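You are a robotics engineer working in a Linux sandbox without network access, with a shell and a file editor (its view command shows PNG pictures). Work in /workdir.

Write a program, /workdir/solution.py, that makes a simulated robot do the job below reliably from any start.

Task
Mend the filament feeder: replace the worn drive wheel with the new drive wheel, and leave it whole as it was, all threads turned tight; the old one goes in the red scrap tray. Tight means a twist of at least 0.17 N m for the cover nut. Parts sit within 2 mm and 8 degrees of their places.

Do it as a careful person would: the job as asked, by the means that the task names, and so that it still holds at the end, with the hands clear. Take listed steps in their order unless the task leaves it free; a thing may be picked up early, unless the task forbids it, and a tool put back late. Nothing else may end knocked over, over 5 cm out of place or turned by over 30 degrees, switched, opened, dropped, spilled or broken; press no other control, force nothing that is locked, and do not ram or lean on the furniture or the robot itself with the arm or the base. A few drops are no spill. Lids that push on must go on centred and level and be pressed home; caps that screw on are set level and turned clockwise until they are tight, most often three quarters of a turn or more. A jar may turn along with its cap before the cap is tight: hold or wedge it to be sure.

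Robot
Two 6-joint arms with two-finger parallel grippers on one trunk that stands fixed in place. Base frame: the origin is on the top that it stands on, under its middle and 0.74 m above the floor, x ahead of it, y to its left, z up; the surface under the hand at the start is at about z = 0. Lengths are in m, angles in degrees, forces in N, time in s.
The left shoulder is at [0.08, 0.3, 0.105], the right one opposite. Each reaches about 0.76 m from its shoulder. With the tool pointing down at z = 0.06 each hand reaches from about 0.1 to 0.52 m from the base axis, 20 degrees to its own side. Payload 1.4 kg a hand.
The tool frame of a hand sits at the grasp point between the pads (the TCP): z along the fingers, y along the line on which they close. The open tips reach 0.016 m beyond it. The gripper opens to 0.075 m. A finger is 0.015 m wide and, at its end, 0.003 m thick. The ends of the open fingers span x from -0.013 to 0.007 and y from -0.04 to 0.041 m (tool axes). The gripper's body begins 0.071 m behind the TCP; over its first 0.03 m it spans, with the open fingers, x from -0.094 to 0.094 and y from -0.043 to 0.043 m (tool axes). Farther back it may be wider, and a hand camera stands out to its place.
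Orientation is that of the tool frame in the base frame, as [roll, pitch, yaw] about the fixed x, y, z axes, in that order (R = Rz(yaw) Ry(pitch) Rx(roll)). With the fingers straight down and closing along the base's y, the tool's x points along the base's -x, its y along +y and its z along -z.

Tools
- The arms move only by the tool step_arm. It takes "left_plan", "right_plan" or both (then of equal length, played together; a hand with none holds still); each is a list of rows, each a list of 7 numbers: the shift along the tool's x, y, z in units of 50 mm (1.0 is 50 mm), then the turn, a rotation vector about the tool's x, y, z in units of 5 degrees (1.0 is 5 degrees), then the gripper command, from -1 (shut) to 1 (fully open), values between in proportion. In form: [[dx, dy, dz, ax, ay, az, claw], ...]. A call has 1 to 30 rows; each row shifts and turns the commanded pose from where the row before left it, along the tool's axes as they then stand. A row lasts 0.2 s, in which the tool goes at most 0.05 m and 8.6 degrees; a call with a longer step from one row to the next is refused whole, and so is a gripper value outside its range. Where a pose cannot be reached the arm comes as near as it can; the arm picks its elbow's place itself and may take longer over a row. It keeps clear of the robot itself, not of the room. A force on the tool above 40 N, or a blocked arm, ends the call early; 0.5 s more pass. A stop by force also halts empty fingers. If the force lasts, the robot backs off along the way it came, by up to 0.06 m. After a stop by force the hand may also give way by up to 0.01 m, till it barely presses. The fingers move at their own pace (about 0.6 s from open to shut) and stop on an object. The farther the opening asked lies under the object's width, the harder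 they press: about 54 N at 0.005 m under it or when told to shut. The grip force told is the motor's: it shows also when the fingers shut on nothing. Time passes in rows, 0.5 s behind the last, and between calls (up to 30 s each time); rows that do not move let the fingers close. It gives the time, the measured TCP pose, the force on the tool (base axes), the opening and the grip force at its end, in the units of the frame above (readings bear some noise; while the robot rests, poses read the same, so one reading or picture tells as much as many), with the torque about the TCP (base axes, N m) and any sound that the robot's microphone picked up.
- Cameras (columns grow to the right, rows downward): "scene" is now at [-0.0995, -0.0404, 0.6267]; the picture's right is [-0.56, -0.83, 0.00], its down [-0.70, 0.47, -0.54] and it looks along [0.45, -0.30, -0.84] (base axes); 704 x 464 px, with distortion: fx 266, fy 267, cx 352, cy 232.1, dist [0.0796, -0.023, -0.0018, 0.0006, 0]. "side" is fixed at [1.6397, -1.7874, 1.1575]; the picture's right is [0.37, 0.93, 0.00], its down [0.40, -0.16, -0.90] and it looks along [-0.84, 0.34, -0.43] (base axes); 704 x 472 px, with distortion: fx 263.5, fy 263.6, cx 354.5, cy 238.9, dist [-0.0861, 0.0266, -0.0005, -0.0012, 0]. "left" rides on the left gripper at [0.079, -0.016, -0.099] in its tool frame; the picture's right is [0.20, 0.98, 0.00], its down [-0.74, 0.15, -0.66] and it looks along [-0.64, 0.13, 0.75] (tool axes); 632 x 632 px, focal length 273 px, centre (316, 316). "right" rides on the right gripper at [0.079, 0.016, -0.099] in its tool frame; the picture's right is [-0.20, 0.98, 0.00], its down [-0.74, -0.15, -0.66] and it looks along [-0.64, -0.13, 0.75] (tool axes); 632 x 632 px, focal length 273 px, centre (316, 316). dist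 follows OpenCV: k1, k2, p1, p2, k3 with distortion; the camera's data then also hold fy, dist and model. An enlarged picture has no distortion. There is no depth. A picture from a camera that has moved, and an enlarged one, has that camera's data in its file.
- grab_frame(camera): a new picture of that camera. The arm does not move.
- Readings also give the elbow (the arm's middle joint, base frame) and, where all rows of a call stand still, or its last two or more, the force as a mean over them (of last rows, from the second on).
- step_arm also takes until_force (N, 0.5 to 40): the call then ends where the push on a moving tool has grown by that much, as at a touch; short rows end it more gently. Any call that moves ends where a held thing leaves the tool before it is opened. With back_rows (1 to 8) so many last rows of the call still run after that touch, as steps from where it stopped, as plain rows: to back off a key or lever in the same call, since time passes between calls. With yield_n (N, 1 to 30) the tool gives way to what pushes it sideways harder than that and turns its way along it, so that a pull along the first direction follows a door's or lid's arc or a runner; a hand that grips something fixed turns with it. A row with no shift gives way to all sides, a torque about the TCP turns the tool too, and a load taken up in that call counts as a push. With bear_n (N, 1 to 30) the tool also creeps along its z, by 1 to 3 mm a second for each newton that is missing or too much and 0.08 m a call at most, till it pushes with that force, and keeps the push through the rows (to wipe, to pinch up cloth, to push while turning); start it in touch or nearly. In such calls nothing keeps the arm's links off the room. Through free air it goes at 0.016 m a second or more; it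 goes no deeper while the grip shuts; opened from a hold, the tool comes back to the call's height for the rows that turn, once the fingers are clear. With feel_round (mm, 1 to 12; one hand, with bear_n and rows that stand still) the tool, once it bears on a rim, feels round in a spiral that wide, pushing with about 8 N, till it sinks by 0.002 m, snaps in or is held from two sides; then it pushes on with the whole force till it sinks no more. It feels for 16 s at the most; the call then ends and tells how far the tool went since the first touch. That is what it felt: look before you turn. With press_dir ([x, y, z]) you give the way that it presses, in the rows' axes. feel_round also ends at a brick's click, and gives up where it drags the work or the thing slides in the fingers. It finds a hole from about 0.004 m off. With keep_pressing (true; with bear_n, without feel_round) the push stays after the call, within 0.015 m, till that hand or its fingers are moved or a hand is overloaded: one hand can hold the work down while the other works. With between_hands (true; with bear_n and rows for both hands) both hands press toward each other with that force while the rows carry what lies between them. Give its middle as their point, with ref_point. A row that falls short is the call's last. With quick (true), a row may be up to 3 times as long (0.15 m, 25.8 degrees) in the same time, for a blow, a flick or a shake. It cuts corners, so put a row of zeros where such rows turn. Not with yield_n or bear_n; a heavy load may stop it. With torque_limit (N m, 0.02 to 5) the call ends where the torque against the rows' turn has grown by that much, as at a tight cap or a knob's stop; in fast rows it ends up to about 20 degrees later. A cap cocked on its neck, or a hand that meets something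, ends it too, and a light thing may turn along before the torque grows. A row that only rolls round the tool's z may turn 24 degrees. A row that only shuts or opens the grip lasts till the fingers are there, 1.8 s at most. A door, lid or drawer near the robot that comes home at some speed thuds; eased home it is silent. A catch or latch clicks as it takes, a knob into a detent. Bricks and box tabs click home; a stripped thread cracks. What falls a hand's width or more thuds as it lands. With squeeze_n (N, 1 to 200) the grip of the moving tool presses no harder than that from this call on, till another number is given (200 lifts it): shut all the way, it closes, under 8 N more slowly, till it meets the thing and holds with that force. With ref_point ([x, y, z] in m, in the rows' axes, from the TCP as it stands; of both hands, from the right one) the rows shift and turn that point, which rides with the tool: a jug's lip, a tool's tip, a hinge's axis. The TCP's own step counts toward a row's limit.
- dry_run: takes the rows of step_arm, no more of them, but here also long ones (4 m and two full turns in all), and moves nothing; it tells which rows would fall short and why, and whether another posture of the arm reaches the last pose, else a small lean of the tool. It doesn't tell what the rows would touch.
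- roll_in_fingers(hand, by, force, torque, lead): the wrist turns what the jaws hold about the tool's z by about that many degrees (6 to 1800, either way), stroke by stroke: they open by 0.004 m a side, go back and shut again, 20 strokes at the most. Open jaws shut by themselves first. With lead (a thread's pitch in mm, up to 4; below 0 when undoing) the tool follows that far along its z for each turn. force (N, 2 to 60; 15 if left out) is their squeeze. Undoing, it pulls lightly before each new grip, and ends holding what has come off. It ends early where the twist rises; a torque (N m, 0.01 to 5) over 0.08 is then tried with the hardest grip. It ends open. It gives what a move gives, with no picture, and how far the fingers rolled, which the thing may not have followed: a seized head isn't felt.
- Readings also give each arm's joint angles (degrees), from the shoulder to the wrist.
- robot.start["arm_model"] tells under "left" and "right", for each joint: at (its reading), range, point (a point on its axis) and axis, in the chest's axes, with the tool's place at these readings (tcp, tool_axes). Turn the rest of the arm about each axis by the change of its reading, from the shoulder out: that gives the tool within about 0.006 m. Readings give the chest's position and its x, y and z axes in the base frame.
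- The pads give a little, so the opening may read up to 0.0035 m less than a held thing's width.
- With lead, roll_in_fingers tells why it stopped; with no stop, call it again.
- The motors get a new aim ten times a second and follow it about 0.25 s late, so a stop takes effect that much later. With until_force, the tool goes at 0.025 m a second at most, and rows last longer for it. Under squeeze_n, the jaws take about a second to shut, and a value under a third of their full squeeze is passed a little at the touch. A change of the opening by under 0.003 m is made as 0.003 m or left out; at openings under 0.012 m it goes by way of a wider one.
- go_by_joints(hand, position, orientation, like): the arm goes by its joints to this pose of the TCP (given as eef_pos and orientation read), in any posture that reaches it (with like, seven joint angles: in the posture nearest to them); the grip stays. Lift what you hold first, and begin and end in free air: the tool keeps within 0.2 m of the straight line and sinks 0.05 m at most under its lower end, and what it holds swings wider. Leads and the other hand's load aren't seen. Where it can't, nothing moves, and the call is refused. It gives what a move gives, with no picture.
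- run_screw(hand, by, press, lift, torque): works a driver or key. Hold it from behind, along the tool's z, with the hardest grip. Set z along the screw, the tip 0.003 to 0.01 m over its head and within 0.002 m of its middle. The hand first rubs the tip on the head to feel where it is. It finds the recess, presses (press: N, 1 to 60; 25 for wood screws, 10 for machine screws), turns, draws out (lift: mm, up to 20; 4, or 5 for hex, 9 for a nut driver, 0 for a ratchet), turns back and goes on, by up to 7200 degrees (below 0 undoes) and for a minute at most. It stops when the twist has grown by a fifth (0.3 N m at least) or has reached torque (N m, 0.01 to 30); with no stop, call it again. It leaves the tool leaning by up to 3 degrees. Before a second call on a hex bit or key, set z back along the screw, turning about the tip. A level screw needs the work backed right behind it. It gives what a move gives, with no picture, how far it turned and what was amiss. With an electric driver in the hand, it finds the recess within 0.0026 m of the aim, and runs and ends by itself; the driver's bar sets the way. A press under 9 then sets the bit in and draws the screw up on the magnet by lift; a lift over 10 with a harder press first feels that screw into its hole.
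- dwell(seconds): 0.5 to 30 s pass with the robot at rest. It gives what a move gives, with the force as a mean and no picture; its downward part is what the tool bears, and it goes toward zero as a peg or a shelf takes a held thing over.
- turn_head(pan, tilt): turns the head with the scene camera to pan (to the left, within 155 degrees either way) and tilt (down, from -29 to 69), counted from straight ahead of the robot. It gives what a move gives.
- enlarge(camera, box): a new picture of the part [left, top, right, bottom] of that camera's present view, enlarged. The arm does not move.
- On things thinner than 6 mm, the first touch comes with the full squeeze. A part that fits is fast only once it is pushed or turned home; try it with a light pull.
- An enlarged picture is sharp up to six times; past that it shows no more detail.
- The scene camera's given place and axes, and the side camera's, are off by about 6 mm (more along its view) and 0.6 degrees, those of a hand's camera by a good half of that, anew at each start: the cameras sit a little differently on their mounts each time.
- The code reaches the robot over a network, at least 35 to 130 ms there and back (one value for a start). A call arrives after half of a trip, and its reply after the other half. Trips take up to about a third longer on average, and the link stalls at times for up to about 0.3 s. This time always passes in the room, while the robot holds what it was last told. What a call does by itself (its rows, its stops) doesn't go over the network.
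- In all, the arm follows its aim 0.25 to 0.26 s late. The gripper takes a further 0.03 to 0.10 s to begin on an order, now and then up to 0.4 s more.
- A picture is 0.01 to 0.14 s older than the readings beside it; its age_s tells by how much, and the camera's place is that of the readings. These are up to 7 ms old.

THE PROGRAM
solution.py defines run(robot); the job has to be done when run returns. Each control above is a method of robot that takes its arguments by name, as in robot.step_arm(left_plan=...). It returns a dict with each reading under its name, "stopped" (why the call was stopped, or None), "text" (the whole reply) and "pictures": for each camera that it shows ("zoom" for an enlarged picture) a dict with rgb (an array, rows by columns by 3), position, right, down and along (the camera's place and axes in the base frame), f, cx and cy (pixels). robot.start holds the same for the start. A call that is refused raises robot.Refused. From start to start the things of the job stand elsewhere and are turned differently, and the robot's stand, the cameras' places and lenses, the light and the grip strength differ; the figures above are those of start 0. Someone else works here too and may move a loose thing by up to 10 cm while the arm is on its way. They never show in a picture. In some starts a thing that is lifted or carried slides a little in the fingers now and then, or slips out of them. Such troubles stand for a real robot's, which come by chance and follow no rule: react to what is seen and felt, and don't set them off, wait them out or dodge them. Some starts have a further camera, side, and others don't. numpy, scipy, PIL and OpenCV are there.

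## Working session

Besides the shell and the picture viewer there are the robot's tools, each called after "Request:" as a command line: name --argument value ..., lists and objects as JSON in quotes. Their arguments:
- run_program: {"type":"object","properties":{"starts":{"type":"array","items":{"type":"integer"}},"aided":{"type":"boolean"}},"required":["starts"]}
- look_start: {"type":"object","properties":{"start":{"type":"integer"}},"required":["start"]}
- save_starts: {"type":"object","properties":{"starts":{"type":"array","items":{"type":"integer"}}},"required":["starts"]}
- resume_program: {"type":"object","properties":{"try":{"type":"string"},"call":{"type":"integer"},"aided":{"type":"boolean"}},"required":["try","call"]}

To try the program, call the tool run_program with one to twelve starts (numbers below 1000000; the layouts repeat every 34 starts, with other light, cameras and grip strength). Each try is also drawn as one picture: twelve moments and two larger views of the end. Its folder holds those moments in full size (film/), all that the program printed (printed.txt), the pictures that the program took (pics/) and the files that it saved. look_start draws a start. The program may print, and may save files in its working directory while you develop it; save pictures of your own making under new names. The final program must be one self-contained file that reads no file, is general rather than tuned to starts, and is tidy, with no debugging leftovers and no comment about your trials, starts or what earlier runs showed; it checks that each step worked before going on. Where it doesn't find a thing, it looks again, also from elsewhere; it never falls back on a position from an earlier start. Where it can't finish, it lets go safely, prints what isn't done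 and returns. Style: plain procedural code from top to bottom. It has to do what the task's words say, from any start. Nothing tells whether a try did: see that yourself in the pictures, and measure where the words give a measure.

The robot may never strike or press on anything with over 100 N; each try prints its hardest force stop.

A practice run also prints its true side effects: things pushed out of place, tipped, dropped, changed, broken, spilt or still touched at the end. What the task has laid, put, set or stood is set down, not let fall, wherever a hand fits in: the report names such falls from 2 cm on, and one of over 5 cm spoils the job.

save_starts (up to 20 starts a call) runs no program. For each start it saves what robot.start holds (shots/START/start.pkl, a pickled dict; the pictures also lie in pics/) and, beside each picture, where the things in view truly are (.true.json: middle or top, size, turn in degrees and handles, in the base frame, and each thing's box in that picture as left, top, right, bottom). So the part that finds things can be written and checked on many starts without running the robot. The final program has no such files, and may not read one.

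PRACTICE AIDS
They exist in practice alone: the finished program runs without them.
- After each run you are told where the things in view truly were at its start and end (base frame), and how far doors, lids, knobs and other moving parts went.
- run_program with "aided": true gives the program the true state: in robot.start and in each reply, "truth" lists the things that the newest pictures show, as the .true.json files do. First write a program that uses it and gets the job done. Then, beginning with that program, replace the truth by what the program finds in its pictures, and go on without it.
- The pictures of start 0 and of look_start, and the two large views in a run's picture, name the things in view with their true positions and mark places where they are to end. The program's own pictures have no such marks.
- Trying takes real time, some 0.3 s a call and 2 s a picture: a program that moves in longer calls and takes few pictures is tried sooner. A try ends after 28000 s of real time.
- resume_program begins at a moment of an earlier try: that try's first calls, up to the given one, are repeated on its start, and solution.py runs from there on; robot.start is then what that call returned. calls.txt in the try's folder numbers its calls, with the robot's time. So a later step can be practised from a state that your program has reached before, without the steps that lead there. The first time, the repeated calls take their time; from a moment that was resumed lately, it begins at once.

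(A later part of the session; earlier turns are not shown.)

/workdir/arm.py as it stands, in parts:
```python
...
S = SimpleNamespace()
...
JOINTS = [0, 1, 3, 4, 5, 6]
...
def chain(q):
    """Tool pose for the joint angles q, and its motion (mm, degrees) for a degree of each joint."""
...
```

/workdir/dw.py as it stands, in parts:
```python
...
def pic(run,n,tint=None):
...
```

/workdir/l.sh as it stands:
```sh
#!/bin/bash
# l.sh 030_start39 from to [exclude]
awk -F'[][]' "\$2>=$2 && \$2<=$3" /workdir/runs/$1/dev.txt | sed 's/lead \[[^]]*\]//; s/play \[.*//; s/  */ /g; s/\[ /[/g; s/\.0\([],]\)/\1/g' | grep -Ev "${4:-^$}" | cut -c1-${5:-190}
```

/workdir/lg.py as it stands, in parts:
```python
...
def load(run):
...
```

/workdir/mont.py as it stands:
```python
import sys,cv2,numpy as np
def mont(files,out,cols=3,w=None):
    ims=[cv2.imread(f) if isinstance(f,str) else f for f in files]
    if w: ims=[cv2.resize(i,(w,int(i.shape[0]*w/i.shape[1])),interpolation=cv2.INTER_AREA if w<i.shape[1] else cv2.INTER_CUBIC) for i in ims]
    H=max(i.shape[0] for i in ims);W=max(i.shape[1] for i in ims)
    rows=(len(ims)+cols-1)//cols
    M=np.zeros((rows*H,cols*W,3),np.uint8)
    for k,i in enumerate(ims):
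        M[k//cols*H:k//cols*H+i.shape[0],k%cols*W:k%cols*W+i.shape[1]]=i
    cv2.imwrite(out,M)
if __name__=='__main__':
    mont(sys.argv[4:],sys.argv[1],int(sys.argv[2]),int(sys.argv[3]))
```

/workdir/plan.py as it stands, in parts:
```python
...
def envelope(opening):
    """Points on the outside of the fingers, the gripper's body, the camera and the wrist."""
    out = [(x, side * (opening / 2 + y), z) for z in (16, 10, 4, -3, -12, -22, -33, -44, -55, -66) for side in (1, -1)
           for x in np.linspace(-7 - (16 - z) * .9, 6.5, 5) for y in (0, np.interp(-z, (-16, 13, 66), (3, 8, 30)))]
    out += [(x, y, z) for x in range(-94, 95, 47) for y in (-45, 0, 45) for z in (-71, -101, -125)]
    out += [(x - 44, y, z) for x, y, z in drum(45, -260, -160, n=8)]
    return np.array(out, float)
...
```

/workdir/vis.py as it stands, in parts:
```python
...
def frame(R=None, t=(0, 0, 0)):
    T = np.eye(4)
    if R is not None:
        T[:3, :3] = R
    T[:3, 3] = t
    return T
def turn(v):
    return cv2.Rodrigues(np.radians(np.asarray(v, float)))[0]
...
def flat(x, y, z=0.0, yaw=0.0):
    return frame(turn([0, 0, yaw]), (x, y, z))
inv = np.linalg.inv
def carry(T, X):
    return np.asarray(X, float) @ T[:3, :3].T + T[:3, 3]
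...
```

```bash
cd /workdir && ./l.sh 033_start161 0 33 "CHECK|see " | tail -22; python3 lg.py 33.161 22 33 | cut -c1-200; echo; ./l.sh 033_start49 22 60 "CHECK|see "; python3 lg.py 33.49 22 59 | grep step | cut -c1-200
```

```text
[1] feeder match 0.64
[4] hand match 0.73 [4. -24. 0. 0. 0. 3.]
[6] feeder 0.99 219 [3.15 6.34 -0.45 1.59 0.41 1.33] 
[8] [0.55 -0.11 -0.26 -0.78 1.15 -0.2 -5.42 0.1 -0.27 0.1 -0.11 -0.02 3.07 0.06 0.03 0.63] 1
[10] feeder 0.98 381 [1.41 -1.5 -0.19 0.58 -0.66 0.76] 
[12] [0.32 -0.95 0.15 -1.01 1.05 -1.7 -4.95 -0.26 0.3 -0.03 -0.42 -0.09 4.74 -0.19 0.09 -0.24] 2
[14] feeder 0.91 385 [0.83 -1.11 0.75 -0.43 0.41 -0.8 ] 
[16] [0.1 -0.12 -0.23 -1.26 0.9 -2.48 -5.19 -0.36 0.06 -0.05 -0.29 -0.12 4.3 -2.93 0.04 -0.97] 3
[18] feeder 0.99 306 [0.88 0.53 -0.53 0.06 -0.26 0.75] 
[20] [0.18 -0.22 -0.21 -1.23 0.9 -2.3 -5.17 -0.42 0.09 -0.06 -0.3 -0.14 4.46 -2.51 0.1 -0.78] 4
[20] tray 0.91 [216. 32. 0.] 99.0 leaflet 0.75 [412. 300. 0.] -111.0
[22] tray 0.95 [216. 32. 0.] 105.0
[24] likely new wheel []
[26] likely new wheel [(0.36, [179, -236, 17], 90), (0.36, [184, -234, 2], 0), (0.24, [185, -212, 17], 90), (0.23, [191, -227, 2], 0)]
[27] TEXT step_arm ["left hand out of reach, approached as far as the arm can: row 28 (row 28: the arm would meet the robot's body; short by 0.004 m and 1.0 degrees)"]
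[27] TROUBLE the hand could not get where it was sent 
[29] likely new wheel []
[31] likely new wheel [(0.31, [182, -226, 17], 90), (0.3, [186, -232, 2], 0), (0.3, [165, -218, 17], 90), (0.24, [172, -230, 2], 0), (0.23, [187, -214, 17], 90)]
[32] TEXT step_arm ["left hand out of reach, approached as far as the arm can: row 27 (row 27: the arm would meet the robot's body; short by 0.006 m and 1.0 degrees)"]
[32] TROUBLE the hand could not get where it was sent 
22 enlarge {'camera': 'left', 'box': [0, 0, 632, 632]}
23 step_arm {} rows 1 d [0. 0. 0.] r [0. 0. 0.] g 75 | t 27.1 p [217.6  24.1 127.7] q [59.3 21.4 78.8 81.4 88.8  2.6] w 75.0 F [-2.0, 1.5, -0.3] M [-0.07, 0.0, 0.03] 
24 enlarge {'camera': 'scene', 'box': [395, 191, 525, 321]}
25 step_arm {} rows 28 d [-14.3  222.32  -1.76] r [   1.97    0.46 -139.95] g 75 | t 33.7 p [192.1 322.5 127.8] q [-26.1 -24.6 123.5  83.1  89.5  56.2] w 75.0 F [0.1, 0.3, -0.3] M [0.03, 0.0, 0.03] 
26 enlarge {'camera': 'left', 'box': [0, 0, 632, 632]}
27 step_arm {} rows 30 d [90.62 52.75 -1.48] r [ 7.47 -7.72 21.32] g 75 | t 40.9 p [155.3 236.1 132.3] q [ 13.7 -39.9 128.6  85.5  91.1  75.7] w 75.0 F [0.6, -1.6, 1.1] M [-0.05, -0.05, 0.02] 
28 step_arm {} rows 1 d [0. 0. 0.] r [0. 0. 0.] g 75 | t 41.6 p [154.9 237.3 132.5] q [ 13.2 -40.2 128.6  85.7  91.1  75.2] w 75.0 F [-0.4, -1.2, 0.8] M [0.01, -0.04, 0.02] 
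29 enlarge {'camera': 'scene', 'box': [395, 191, 525, 321]}
30 step_arm {} rows 30 d [-98.77 -34.34   4.1 ] r [ -6.55   3.6  -20.83] g 75 | t 48.7 p [186.7 324.4 122.7] q [-26.7 -24.8 124.7  83.1  90.5  56.1] w 75.0 F [1.4, -0.2, 0.3] M [0.01, 0.03, -0.01] 
31 enlarge {'camera': 'left', 'box': [0, 0, 632, 632]}
32 step_arm {} rows 30 d [90.54 53.55  0.71] r [ 7.48 -7.96 21.29] g 75 | t 55.7 p [154.5 232.5 124.9] q [ 15.  -37.8 129.6  85.   90.8  77.2] w 75.0 F [-0.9, -1.4, 0.5] M [-0.02, -0.06, 0.05] 
33 step_arm {} rows 1 d [0. 0. 0.] r [0. 0. 0.] g 75 | t 56.4 p [154.4 232.6 124.9] q [ 15.  -37.8 129.6  85.   90.8  77. ] w 75.0 F [0.5, -1.5, 0.5] M [-0.02, 0.0, 0.01] 

[23] tray 0.95 [200. 64. 0.] 81.0
[25] likely new wheel [(0.81, [-340, -238, 17], 90), (0.81, [-3, 25, 17], 90), (0.76, [-342, -256, 17], 90), (0.68, [-358, -246, 17], 90), (0.53, [3, 36, 2], 0)]
[27] likely new wheel [(0.75, [-341, -342, 17], 90), (0.7, [-341, -291, 17], 90), (0.63, [-360, -270, 17], 90), (0.62, [-363, -364, 17], 90), (0.6, [-362, -317, 17], 90)]
[34] TEXT step_arm ['left hand out of reach, approached as far as the arm can: row 15 (row 15: the arm would meet the other arm; short by 0.018 m and 1.0 degrees)']
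[34] TROUBLE the hand could not get where it was sent 
[36] likely new wheel [(0.61, [-380, -239, 17], 90), (0.6, [-399, -231, 17], 90), (0.57, [-362, -243, 17], 90), (0.55, [-358, -232, 2], 0), (0.52, [-388, -222, 17], 90)]
[38] likely new wheel [(0.9, [-346, -357, 17], 90), (0.88, [-343, -318, 17], 90), (0.87, [-343, -271, 17], 90), (0.79, [-367, -383, 17], 90), (0.77, [-363, -317, 17], 90)]
[44] TEXT step_arm ['left hand out of reach, approached as far as the arm can: row 4 (row 4: the arm would meet the other arm; short by 0.02 m and 1.0 degrees)']
[44] TROUBLE the hand could not get where it was sent 
[46] likely new wheel [(0.39, [-415, -216, 2], 0), (0.39, [-407, -217, 17], 90), (0.35, [-418, -220, 17], 90), (0.28, [-400, -227, 2], 0)]
[48] likely new wheel [(0.57, [-4, 26, 59], 90), (0.48, [-1, 37, 17], 90), (0.45, [-21, 25, 2], 0), (0.45, [4, 42, 59], 90), (0.44, [-2, 42, 59], 90)]
[51] likely new wheel [(0.84, [28, 179, 2], 0), (0.71, [-10, 7, 17], 90), (0.67, [12, 4, 17], 90), (0.65, [-24, 4, 17], 90), (0.6, [13, 169, 17], 90)]
[54] likely new wheel [(0.85, [28, 181, 2], 0), (0.65, [17, 8, 17], 90), (0.64, [22, 25, 2], 0), (0.62, [21, 175, 17], 90), (0.59, [24, 33, 17], 90)]
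[58] likely new wheel [(0.82, [26, 178, 2], 0), (0.64, [10, 171, 17], 90), (0.59, [24, 173, 17], 90), (0.52, [-4, 187, 17], 90), (0.51, [20, 167, 2], 0)]
[59] FOUND new wheel BELIEF [26.77 180.26 5.59] tilt 2
22 step_arm {} rows 16 d [  87.08 -158.98   -0.01] r [-0.42  1.18 61.92] g 75 | t 29.6 p [200.5  64.1 125.8] q [56.6  9.4 94.2 76.  89.4 14.6] w 74.9 F [-0.7, 1.5, -1.6] M [-0.04, 0.01, 0.01] 
24 step_arm {} rows 1 d [0. 0. 0.] r [0. 0. 0.] g 75 | t 30.8 p [200.5  64.1 125.8] q [56.6  9.4 94.2 76.  89.4 14.6] w 74.9 F [0.0, 1.1, -1.7] M [-0.03, 0.01, 0.01] 
26 step_arm {} rows 13 d [-103.88  -76.52    1.76] r [ 0.3  -1.56 19.97] g 75 | t 34.5 p [207.7 -64.7 127.2] q [67.3 37.6 53.6 86.4 89.9  5.2] w 74.9 F [-0.9, 0.2, -0.8] M [-0.01, 0.0, 0.0] 
33 step_arm {} rows 30 d [180.06 128.24 -12.54] r [ -0.04  -3.68 -40.9 ] g 75 | t 43.0 p [291.  115.5 126.5] q [36.5 10.1 92.7 72.5 89.9 13.6] w 74.9 F [-1.6, 2.4, -1.3] M [0.01, 0.01, -0.04] 
34 step_arm {} rows 20 d [  -8.25 -334.43   43.69] r [15.58 -6.27 -3.26] g 75 | t 46.6 p [ 205.9 -154.1  127.4] q [68.2 37.9 54.1 69.9 89.9 47.9] w 74.9 F [-1.4, 3.8, -2.2] M [-0.01, -0.04, -0.01] 
35 step_arm {} rows 1 d [0. 0. 0.] r [0. 0. 0.] g 75 | t 47.5 p [ 206.  -154.3  127.9] q [68.2 38.  53.8 70.1 89.9 48.1] w 74.9 F [-1.0, 3.1, -1.5] M [-0.04, -0.04, 0.01] 
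37 step_arm {} rows 19 d [ 42.22  44.86 -19.01] r [-5.9  12.01 42.21] g 75 | t 52.4 p [179.4 -97.2 125.1] q [72.  41.8 46.8 87.  89.6 10.4] w 74.9 F [-0.8, 3.6, -1.8] M [0.0, -0.02, 0.03] 
44 step_arm {} rows 7 d [  0.33 -20.72   0.39] r [ 0.34 -0.45 -0.05] g 75 | t 56.0 p [178.8 -98.4 126.8] q [72.  42.  46.  87.4 89.4 10.7] w 74.9 F [-0.5, 1.8, 0.0] M [0.03, -0.05, -0.02] 
45 step_arm {} rows 1 d [0. 0. 0.] r [0. 0. 0.] g 75 | t 56.9 p [178.8 -98.4 126.8] q [72.  42.  46.  87.4 89.4 10.7] w 74.9 F [-0.9, 1.8, -0.5] M [0.0, -0.03, -0.01] 
47 step_arm {} rows 30 d [ 53.63 448.25 -10.82] r [ -4.4    3.49 -58.45] g 75 | t 64.0 p [384.1 320.  123.1] q [-2.5 21.8 79.  79.6 90.6 -5. ] w 74.9 F [-2.3, -0.9, -1.0] M [-0.01, -0.02, 0.02] 
50 step_arm {} rows 14 d [109.7  -96.81  -2.4 ] r [ 0.39  0.04 39.99] g 75 | t 68.4 p [249.8 265.  127.6] q [ 16.4  -8.5 111.9  76.9  90.3 -25.5] w 74.9 F [0.0, 0.6, 0.9] M [0.02, 0.0, 0.01] 
53 step_arm {} rows 16 d [98.51 70.47  0.09] r [-0.16  0.15  0.  ] g 75 | t 73.1 p [222.3 381.5 128.3] q [-14.1 -15.2 117.2  78.4  90.9 -56.7] w 74.9 F [0.6, -0.1, 0.0] M [0.0, 0.01, 0.02] 
56 step_arm {} rows 30 d [-181.66  -60.89   -3.02] r [  0.7   -0.65 -96.39] g 75 | t 80.8 p [314.5 210.3 124.5] q [ 11.4   4.2 100.4  76.4  90.5  62.7] w 74.9 F [2.1, -0.9, 0.6] M [-0.05, 0.03, -0.02]
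57 step_arm {} rows 22 d [-128.    102.68    0.45] r [ -0.67  -0.29 -43.61] g 75 | t 85.8 p [196.6 327.6 128.5] q [-27.2 -27.6 124.4  83.   91.2  70.2] w 74.9 F [0.4, -1.6, 0.8] M [-0.01, -0.02, 0.04]
```

```bash
cd /workdir && ./l.sh 033_start51 236 256 "CHECK|see "; python3 lg.py 33.51 242 250 | grep step | cut -c1-230; echo; ./l.sh 033_start58 520 600 "CHECK|see |feeder"
```

```text
[236] down tip [204.56 0.97 8.47] lean [0.06 0.64] yaw 89.9 w 43.2 F [-0.3 -0.3 8.6] M [0.28 -0.03 -0.02] j6 19 [1.44 0.47 -4.81 0.21 -0.39 -0.11]
[242] feeder 0.92 290 [0.6 -0.92 0.06 0.49 0.41 -0.14] 
[245] feeder 0.96 308 [0.58 -0.64 -0.08 0.31 0.08 0.28] 
[247] STOPPED step_arm stopped in row 1 (right hand): the force on the tool passed its limit at 40 N (the readings are from after the stop); the commanded pose is now the measured one
[247] TROUBLE the hand could not get where it was sent BELIEF [0. 0. 64.5] tilt 0
[250] feeder 0.98 310 [-1.11 0.15 -0.08 0.1 -0.08 0. ] 
[253] feeder 1.0 321 [-0.1 -0.51 -0.01 0.07 -0.08 -0.07] 
[255] closed bearing tip [0.98 0.48 66.79] lean [-0.06 -0.06] yaw -179.7 w 26.4 F [2.2 1.7 0.2] M [-0.01 0.02 0.01] j6 -106
[256] draw tip [2.3 1.98 87.74] lean [0.76 0.91] yaw -179.9 w 26.4 F [1.8 -2.7 -17.9] M [-0.02 -0.05 0. ] j6 -106
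243 step_arm {} rows 2 d [  1.37   6.55 -10.44] r [-2.75 -1.33  0.18] g 41 | t 605.5 p [ 303.9 -241.8   88.9] q [  4.3   3.2 110.   69.7  89.2  57.6] w 41.3 F [1.3, -0.5, -0.9] M [-0.03, 0.02, 0.02] 
244 step_arm {} rows 5 d [-0.37 -4.8  22.6 ] r [ 2.51  1.27 -0.16] g 41 | t 607.1 p [ 304.3 -242.2   75.4] q [  4.3   4.1 112.3  66.9  89.2  57.6] w 41.3 F [0.3, -0.3, 1.2] M [0.01, 0.04, 0.0] 
246 step_arm {} rows 2 d [ -1.09   3.8  -10.16] r [-2.44 -1.02 -0.51] g 41 | t 608.2 p [ 304.8 -241.1   75.9] q [  4.2   3.9 112.4  66.6  88.8  57.5] w 41.3 F [1.5, 0.1, -0.2] M [-0.03, 0.04, -0.02] 
247 step_arm {'squeeze_n': 200} rows 1 d [0. 0. 0.] r [0. 0. 0.] g 0 | t 609.2 p [ 305.  -241.1   76.6] q [  4.1   3.9 112.2  66.8  88.6  57.5] w 26.4 F [-0.2, 0.8, 0.2] M [0.02, -0.03, -0.02] stopped in row 1 (right hand): the fo
248 step_arm {} rows 30 d [ 11.85   2.71 -43.47] r [   0.66   -0.23 -161.94] g 41 | t 616.4 p [ 302.1 -243.4  119.8] q [ 22.3  -3.  108.5  76.6  88.6 -84.7] w 41.3 F [0.4, 0.2, 0.6] M [0.0, -0.04, -0.02] 
249 step_arm {} rows 9 d [ 4.29 -4.89 40.63] r [ -1.06  -0.21 -18.47] g 41 | t 618.8 p [ 300.4 -244.2   84.5] q [  22.    -5.   118.4   69.7   88.6 -104.8] w 41.3 F [0.2, 0.2, 0.7] M [0.0, 0.04, 0.01] 

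[523] closed cover nut tip [-45.96 0.79 89.54] lean [0.05 -0.23] yaw 148.5 w 22.7 F [-0.1 -0.7 0.4] M [-0.02 0.03 0. ] j6 -108
[525] turned 0.39 0.05 1.57 tip [-45.93 0.75 89.95] lean [-0.21 0.07] yaw -80.5 w 22.7 F [2.7 -1.4 -0.1] M [-0.08 0. 0.05] j6 107
[531] closed cover nut tip [-45.99 0.9 87.85] lean [0.28 -0.01] yaw 148.6 w 23.0 F [-2.3 0.4 -0.8] M [0.01 -0.08 -0.01] j6 -108
[533] turned 0.0 0.26 3.01 tip [-46.07 1.76 88.86] lean [-0.43 0.12] yaw -79.1 w 22.7 F [1.6 -1.5 0.2] M [-0.02 -0.04 0.26] j6 105
[539] closed cover nut tip [-45.87 0.37 86.26] lean [0.56 0.05] yaw 147.3 w 22.5 F [-0.8 -0.5 -0.6] M [0.01 -0.07 0.09] j6 -107
[541] twists [0. 0.35 0.41] BELIEF [-46.03 -0.09 85.3 ] tilt 0
[542] TEXT step_arm ["right hand out of reach, approached as far as the arm can: row 1 (row 1: the arm can't take that pose from this posture; short by 0.0 m and 3.0 degrees)"]
[542] TROUBLE the hand could not get where it was sent BELIEF [-46. 0. 85.] tilt 0
[553] closed cover nut tip [-45.72 0.71 86.8 ] lean [0.4 0.16] yaw 145.5 w 22.7 F [0.3 -1.5 0.7] M [0.06 -0.19 0.1 ] j6 -105
[554] STOPPED step_arm stopped in row 19 (right hand): the held thing left the tool; the commanded pose is now the measured one
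[554] TROUBLE the cover nut left the fingers BELIEF [-59.72 -9.55 86.3 ] tilt 3
[557] likely cover nut [(0.84, [25, 29, 14], 90), (0.83, [35, 30, 14], 90), (0.82, [-19, 31, 14], 90), (0.82, [-5, 31, 14], 90), (0.81, [8, 30, 14], 90)]
[564] likely cover nut [(0.78, [-47, 2, 80], 0), (0.71, [209, 90, 14], 90), (0.7, [-28, -1, 44], 0), (0.69, [-5, -54, 14], 90), (0.69, [183, 88, 14], 90)]
[567] likely cover nut [(0.78, [-46, 2, 80], 0), (0.77, [33, 33, 56], 90), (0.76, [-11, 34, 56], 90), (0.76, [21, 26, 14], 90), (0.75, [-30, 34, 56], 90)]
[568] FOUND cover nut BELIEF [-46.61 1.75 85.81] tilt 1
[578] closed cover nut tip [-46.19 2.15 86.87] lean [-0.51 0.35] yaw 33.1 w 23.0 F [-0.7 0. 2.1] M [0.26 -0.08 -0.01] j6 -0
[580] held [-0.9 0.07 11.53] [1.62 -0.18] 23.0
[582] held [0.91 0.05 17.48] [2.58 1.33] 22.7
[588] aimed cover nut tip [-46.2 -2.56 94.64] lean [1.92 2.92] yaw 91.1 w 23.0 F [-4.3 -1.6 -18. ] M [0. -0.08 0.05] j6 -51 BELIEF [-45.92 -1.27 87.22] tilt 1
[589] sunk 81.01 tip [-46.38 -2.57 94.43] lean [1.74 2.8 ] yaw 91.0 w 22.7 F [3. 0.4 -8. ] M [-0.05 0.03 0.04] j6 -51 BELIEF [-46.11 -1.3 87.01] tilt 0
[590] STOPPED step_arm stopped in row 6 (right hand): the held thing left the tool; the commanded pose is now the measured one
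[590] TROUBLE the cover nut left the fingers BELIEF [-46.87 -0.63 103.79] tilt 2
[594] level cover nut 0.94 78.18 BELIEF [-46.87 -0.63 103.79] tilt 2
```

```bash
cd /workdir && cat > t13.py <<'E'
from dw import *
import glob
def seg(q,X):
    T=chain(q)[0]; U=flat(*S.shoulders[S.hand],q[0]*S.axes[0,2])@frame(turn([0,q[1],0]),(20,0,0))
    P=carry(inv(U)@T,X); d=np.hypot(P[:,0],P[:,1]); k=d.argmin()
    return d[k],X[k],P[k], P[np.abs(P[:,1])<50][:,0].min()
for run,n in (('32.161',31),('32.58',26),('32.59',36),('33.161',27),('33.161',32),('33.58',27),('33.161',25),('33.49',57),('32.161',28)):
    pic(run,n); e=[e for e in load(run) if e['n']==n][0]
    q=np.array(e[S.hand+'_joint angles'])[JOINTS]
    print(run,n,q,*seg(q,envelope(75)),[l[-60:] for l in e['text'].split('\n') if 'reach' in l])
print(S.range)
s=pickle.load(open('runs/033_start49/start.pkl','rb')); print(s['right_eef_pos'],s['right_elbow'])
E
python3 t13.py; python3 lg.py 33.58 539 555 | grep step | cut -c1-230
```

```text
32.161 31 [ 42.5 -30.8 125.8  84.7  89.3  29.4] 39.1051075844444 [ 94.  45. -71.] [ 25.49 -29.65  95.93] 25.492148492485143 ["uld meet the robot's body; short by 0.006 m and 4.0 degrees)"]
32.58 26 [109.4 -32.4 126.5  85.6  89.5  -7.9] 32.451896130927985 [ 94.   0. -71.] [ 26.9  -18.15  95.51] 21.85777910937869 ["uld meet the robot's body; short by 0.003 m and 2.0 degrees)"]
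32.59 36 [-26.9 -54.4 129.8  84.3  94.4  21.2] 11.68248834891023 [ 94.  45. -71.] [11.67 -0.45 94.22] 11.67389743910364 ["uld meet the robot's body; short by 0.006 m and 4.0 degrees)"]
33.161 27 [ 13.7 -39.9 128.6  85.5  91.1  75.7] 50.15358706484325 [-7.  40.5 16. ] [ 44.92 -22.31 -27.54] 42.01842114866142 ["uld meet the robot's body; short by 0.004 m and 1.0 degrees)"]
33.161 32 [ 15.  -37.8 129.6  85.   90.8  77.2] 48.67854002765778 [-7.  40.5 16. ] [ 42.05 -24.52 -30.22] 39.48726092192061 ["uld meet the robot's body; short by 0.006 m and 1.0 degrees)"]
33.58 27 [ 26.  -32.  126.2  85.5  89.9 -57. ] 50.16501554443469 [ 6.5 40.5 16. ] [ 46.11 -19.77 -18.05] 46.10566936436283 ["uld meet the robot's body; short by 0.009 m and 0.0 degrees)"]
33.161 25 [-26.1 -24.6 123.5  83.1  89.5  56.2] 70.78405999424164 [ 6.5 40.5 16. ] [ 67.58 -21.06 -22.64] 67.57774089371264 []
33.49 57 [-27.2 -27.6 124.4  83.   91.2  70.2] 74.80272470005974 [-0.25 40.5  16.  ] [ 71.   -23.56 -28.54] 68.90464188468928 []
32.161 28 [ 44.7 -26.6 124.8  84.2  89.   27.3] 37.706836331415445 [ 94.  45. -71.] [ 28.3  -24.92  95.12] 28.30183458743231 []
[[-148.  173.]
 [ -88.  118.]
 [   2.  175.]
 [ -88.   88.]
 [   2.  178.]
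 [-118.  118.]]
[0.3883, -0.2201, 0.1217] [0.191, -0.2719, 0.3431]
539 step_arm {'squeeze_n': 200} rows 1 d [0. 0. 0.] r [0. 0. 0.] g 0 | t 1097.9 p [ 398.9 -314.3   93.9] q [   4.5   12.6   97.6   70.9   89.5 -106.8] w 22.5 F [-0.8, -0.5, -0.6] M [0.01, -0.07, 0.09] 
540 step_arm {} rows 3 d [ 3.39 -7.18 -7.48] r [1.74 1.98 2.61] g 0 | t 1099.1 p [ 399.4 -314.2   94.2] q [   4.6   12.9   97.2   71.    89.6 -105.2] w 22.5 F [-3.9, -1.3, -3.3] M [0.04, -0.24, 0.35] 
541 step_arm {} rows 3 d [0.15 0.03 0.05] r [ 0.01 -0.01  3.  ] g 0 | t 1100.3 p [ 399.4 -314.3   94.2] q [   4.6   13.3   96.6   71.1   89.6 -102.8] w 22.5 F [-2.9, -1.7, -2.3] M [0.16, -0.15, 0.41] 
542 step_arm {} rows 1 d [0. 0. 0.] r [0. 0. 0.] g 37 | t 1102.3 p [ 399.  -314.7   94.1] q [   4.5   13.3   96.7   71.1   89.6 -102.7] w 36.5 F [0.2, 0.1, -0.4] M [0.01, -0.03, 0.0] 
543 step_arm {} rows 10 d [  0.53  -0.07 -11.24] r [0.05 0.4  6.12] g 37 | t 1104.9 p [ 407.2 -314.7  114.1] q [  4.7  15.3  89.6  75.5  89.7 -96.6] w 36.5 F [0.1, -0.4, 0.8] M [0.05, 0.04, 0.05] 
545 step_arm {} rows 2 d [-0.1   8.38  4.4 ] r [-0.2  -0.2   0.49] g 37 | t 1106.1 p [ 398.7 -315.6  101.8] q [  4.6  15.2  92.5  74.5  89.6 -96.6] w 36.5 F [1.7, 0.1, 0.9] M [0.01, 0.02, 0.0] 
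546 step_arm {} rows 2 d [ -1.76  -5.21 -13.12] r [ 2.69  0.28 -0.13] g 37 | t 1107.1 p [ 400.1 -315.2  111.4] q [  4.7  13.5  92.5  74.2  89.7 -96.2] w 36.5 F [0.4, -0.7, -1.0] M [0.02, 0.01, 0.02] 
547 step_arm {} rows 6 d [ 1.37  4.37 30.79] r [-3.42  0.36 -0.41] g 37 | t 1108.9 p [ 400.2 -315.7   94.8] q [  4.7  14.3  95.3  71.2  89.9 -96.3] w 36.5 F [0.4, -0.5, 0.8] M [0.0, 0.02, -0.02] 
549 step_arm {} rows 2 d [-1.16 -0.76 -6.71] r [ 0.94 -1.15  1.26] g 37 | t 1110.0 p [ 399.8 -315.6   94.9] q [  4.6  14.3  95.2  71.2  89.7 -95.7] w 36.5 F [-0.5, -0.3, 0.6] M [-0.01, 0.0, 0.03] 
550 step_arm {} rows 2 d [-0.41 -0.41 -0.04] r [ 0.01 -0.19 -0.5 ] g 37 | t 1110.9 p [ 399.8 -315.2   94.7] q [  4.6  14.3  95.3  71.2  89.5 -95.7] w 36.5 F [0.1, -0.2, 0.0] M [0.01, -0.01, 0.0] 
551 step_arm {} rows 4 d [ 1.74  0.66 -4.34] r [  0.96   1.74 -10.56] g 37 | t 1112.3 p [ 401.  -315.2   95.1] q [   4.7   12.7   97.3   70.5   90.2 -105.1] w 36.5 F [2.0, 0.6, 0.5] M [-0.01, 0.02, -0.05] 
552 step_arm {} rows 2 d [-2.6   1.71  4.15] r [-1.29 -1.55  1.76] g 37 | t 1113.2 p [ 399.9 -315.3   94.6] q [   4.6   12.7   97.2   70.7   89.9 -105. ] w 36.5 F [1.2, -0.2, 0.2] M [0.0, -0.03, 0.04] 
553 step_arm {'squeeze_n': 35} rows 1 d [0. 0. 0.] r [0. 0. 0.] g 0 | t 1114.4 p [ 398.6 -314.7   94.4] q [   4.6   12.8   97.2   71.    89.7 -105. ] w 22.7 F [0.3, -1.5, 0.7] M [0.06, -0.19, 0.1] 
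554 step_arm {} rows 30 d [14.16 -2.36 -3.9 ] r [ -0.19  -1.3  181.78] g 0 | t 1119.0 p [ 412.2 -319.3   95.7] q [-2.7 25.2 80.  71.9 90.  -3.2] w 0.0 F [0.7, 0.5, -0.6] M [0.03, -0.03, 0.05] stopped in row 19 (right hand): the he
555 step_arm {} rows 1 d [0. 0. 0.] r [0. 0. 0.] g 75 | t 1120.2 p [ 413.6 -318.2   95.7] q [-2.7 25.1 80.  71.6 89.9 -3. ] w 75.0 F [-0.2, -0.2, 0.3] M [0.01, 0.04, -0.02] 
```

```bash
cd /workdir && ./l.sh 033_start52 460 527 "CHECK" 150 | cut -c1-150 | grep -v "see cover nut 0\.[0-5]\|see cover nut 0 0" | head -60
```

```text
[460] see cover 1.0 241 [-0.11 -0.05 0.27 0.31 0.13 -0.09]
[460] see cover 1.0 241 [-0.13 -0.05 -2.67 0.38 0.17 -0.09]
[460] see cover 1.0 241 [-0.14 -0.04 -5.62 0.45 0.2 -0.1 ]
[460] see cover 1.0 246 [-0.15 -0.04 -8.56 0.53 0.23 -0.11]
[460] see cover 1.0 246 [-0.16 -0.04 -11.5 0.63 0.27 -0.11]
[460] see cover 0.41 107 [-2.22 -0.98 -1.72 0.07 -0.51 -0.17]
[460] see cover 0.33 85 [1.42 -1.26 -0.81 0.06 -0.17 -0.16]
[460] see cover 1.0 241 [-0.12 -0.05 -0.22 0.32 0.14 -0.09]
[460] level cover 1.0 70.28 BELIEF [-0. -0. 74.5] tilt 0
[463] TROUBLE the cover nut is not where it was BELIEF [26.99 -106.5 7.75] tilt 0
[466] likely cover nut [(0.89, [4, -23, 14], 90), (0.89, [-47, -23, 14], 90), (0.89, [-13, -23, 14], 90), (0.88, [-29, -22, 14], 90), (0.88, [30, -23,
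[467] see cover nut 0.79 115 [-4.28 0.87 1.12 -3.08 -2.78 0.01]
[469] likely cover nut [(0.82, [-32, 80, 14], 90), (0.82, [-70, 64, 14], 90), (0.8, [-57, 70, 14], 90), (0.79, [-91, 55, 14], 90), (0.78, [27, -136, 2
[472] likely cover nut [(0.82, [-169, -216, 14], 90), (0.81, [-189, -333, 14], 90), (0.8, [-175, -246, 14], 90), (0.79, [-199, -392, 14], 90), (0.79, 
[473] see cover nut 0.85 93 [0.49 -0.94 -0.7 0.92 -0.08 0. ]
[473] see cover nut 0.84 93 [2.5 1.21 -0.24 3.32 -0.57 -0.02]
[475] likely cover nut [(0.84, [-29, -18, 14], 90), (0.83, [4, -22, 56], 90), (0.81, [29, -139, 2], 0), (0.81, [-31, -22, 56], 90), (0.8, [-5, -18, 14
[477] likely cover nut [(0.83, [-52, 14, 14], 90), (0.77, [57, 39, 74], 90), (0.77, [-26, 17, 14], 90), (0.74, [-65, 57, 14], 90), (0.72, [-17, 82, 14
[479] likely cover nut [(0.85, [-59, 70, 14], 90), (0.83, [-77, 62, 14], 90), (0.82, [62, -35, 14], 90), (0.82, [-36, 78, 14], 90), (0.81, [62, -20, 1
[486] likely cover nut [(0.84, [180, 378, 14], 90), (0.8, [176, 348, 14], 90), (0.77, [-103, 152, 2], 0), (0.77, [101, 290, 14], 90), (0.72, [160, 278
[493] likely cover nut [(0.84, [-70, 66, 14], 90), (0.81, [-89, 57, 14], 90), (0.8, [-52, 74, 14], 90), (0.79, [-40, 79, 14], 90), (0.77, [-26, 34, 56
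[500] likely cover nut [(0.86, [216, 276, 14], 90), (0.82, [210, 263, 14], 90), (0.82, [-165, -176, 14], 90), (0.78, [-75, -18, 14], 90), (0.78, [-59,
[503] see cover nut 0.71 66 [-0.04 -0.03 2.19 0.12 0.05 -0.02]
[503] see cover nut 0.78 71 [0.18 -0.07 1.88 1.83 -0.43 0.01]
[506] likely cover nut [(0.78, [31, -139, 2], 0), (0.72, [-30, 108, 14], 90), (0.72, [-30, -58, 14], 90), (0.71, [4, -26, 56], 90), (0.71, [-30, -22, 
[509] likely cover nut [(0.8, [-45, 142, 14], 90), (0.79, [-52, 158, 14], 90), (0.78, [-34, 116, 14], 90), (0.78, [-40, 129, 14], 90), (0.77, [-62, 18
[510] see cover nut 0.66 78 [-1.5 0.27 0.5 -4.63 0.81 -0.02]
[511] see cover nut 0.61 65 [1.31 -2.1 0.49 -0.05 0.05 0.09]
[511] see cover nut 0.65 73 [1.3 -0.33 0.89 -4.61 0.48 0.01]
[512] see cover nut 0.63 83 [1.17 0.96 0.56 -4.66 0.16 -0.03]
[513] see cover nut 0.69 86 [-0.55 1.15 0.87 -4.61 0.79 -0.03]
[514] see cover nut 0.62 65 [-0.32 -0.28 0.57 -4.61 0.21 -0.02]
[516] likely cover nut [(0.77, [-145, 90, 14], 90), (0.75, [-154, 111, 14], 90), (0.75, [-45, 32, 14], 90), (0.74, [-168, 139, 14], 90), (0.73, [-23, 
[517] see cover nut 0.77 68 [-0.59 0.43 -2.48 -21.32 -13.26 0.04]
[519] likely cover nut [(0.72, [-38, 33, 56], 90), (0.72, [-17, 24, 14], 90), (0.72, [-24, 22, 44], 0), (0.71, [-49, -6, 14], 90), (0.71, [-53, -11, 2
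[522] likely cover nut [(0.79, [29, -135, 2], 0), (0.78, [5, 32, 56], 90), (0.76, [-29, 32, 56], 90), (0.76, [36, 32, 56], 90), (0.75, [26, 32, 56], 9
[523] see cover nut 0.97 116 [1.36 2.21 -3.34 -0.09 -0.02 2.07]
[525] likely cover nut [(0.74, [-72, -1, 14], 90), (0.71, [-45, -0, 14], 90), (0.71, [-104, 148, 2], 0), (0.71, [-87, 135, 14], 90), (0.68, [-59, 190,
[526] see cover nut 0.98 121 [-0.29 1.59 2.49 -0.12 -0.05 3.78]
[526] FOUND cover nut BELIEF [31.29 -138.69 7.23] tilt 0
```

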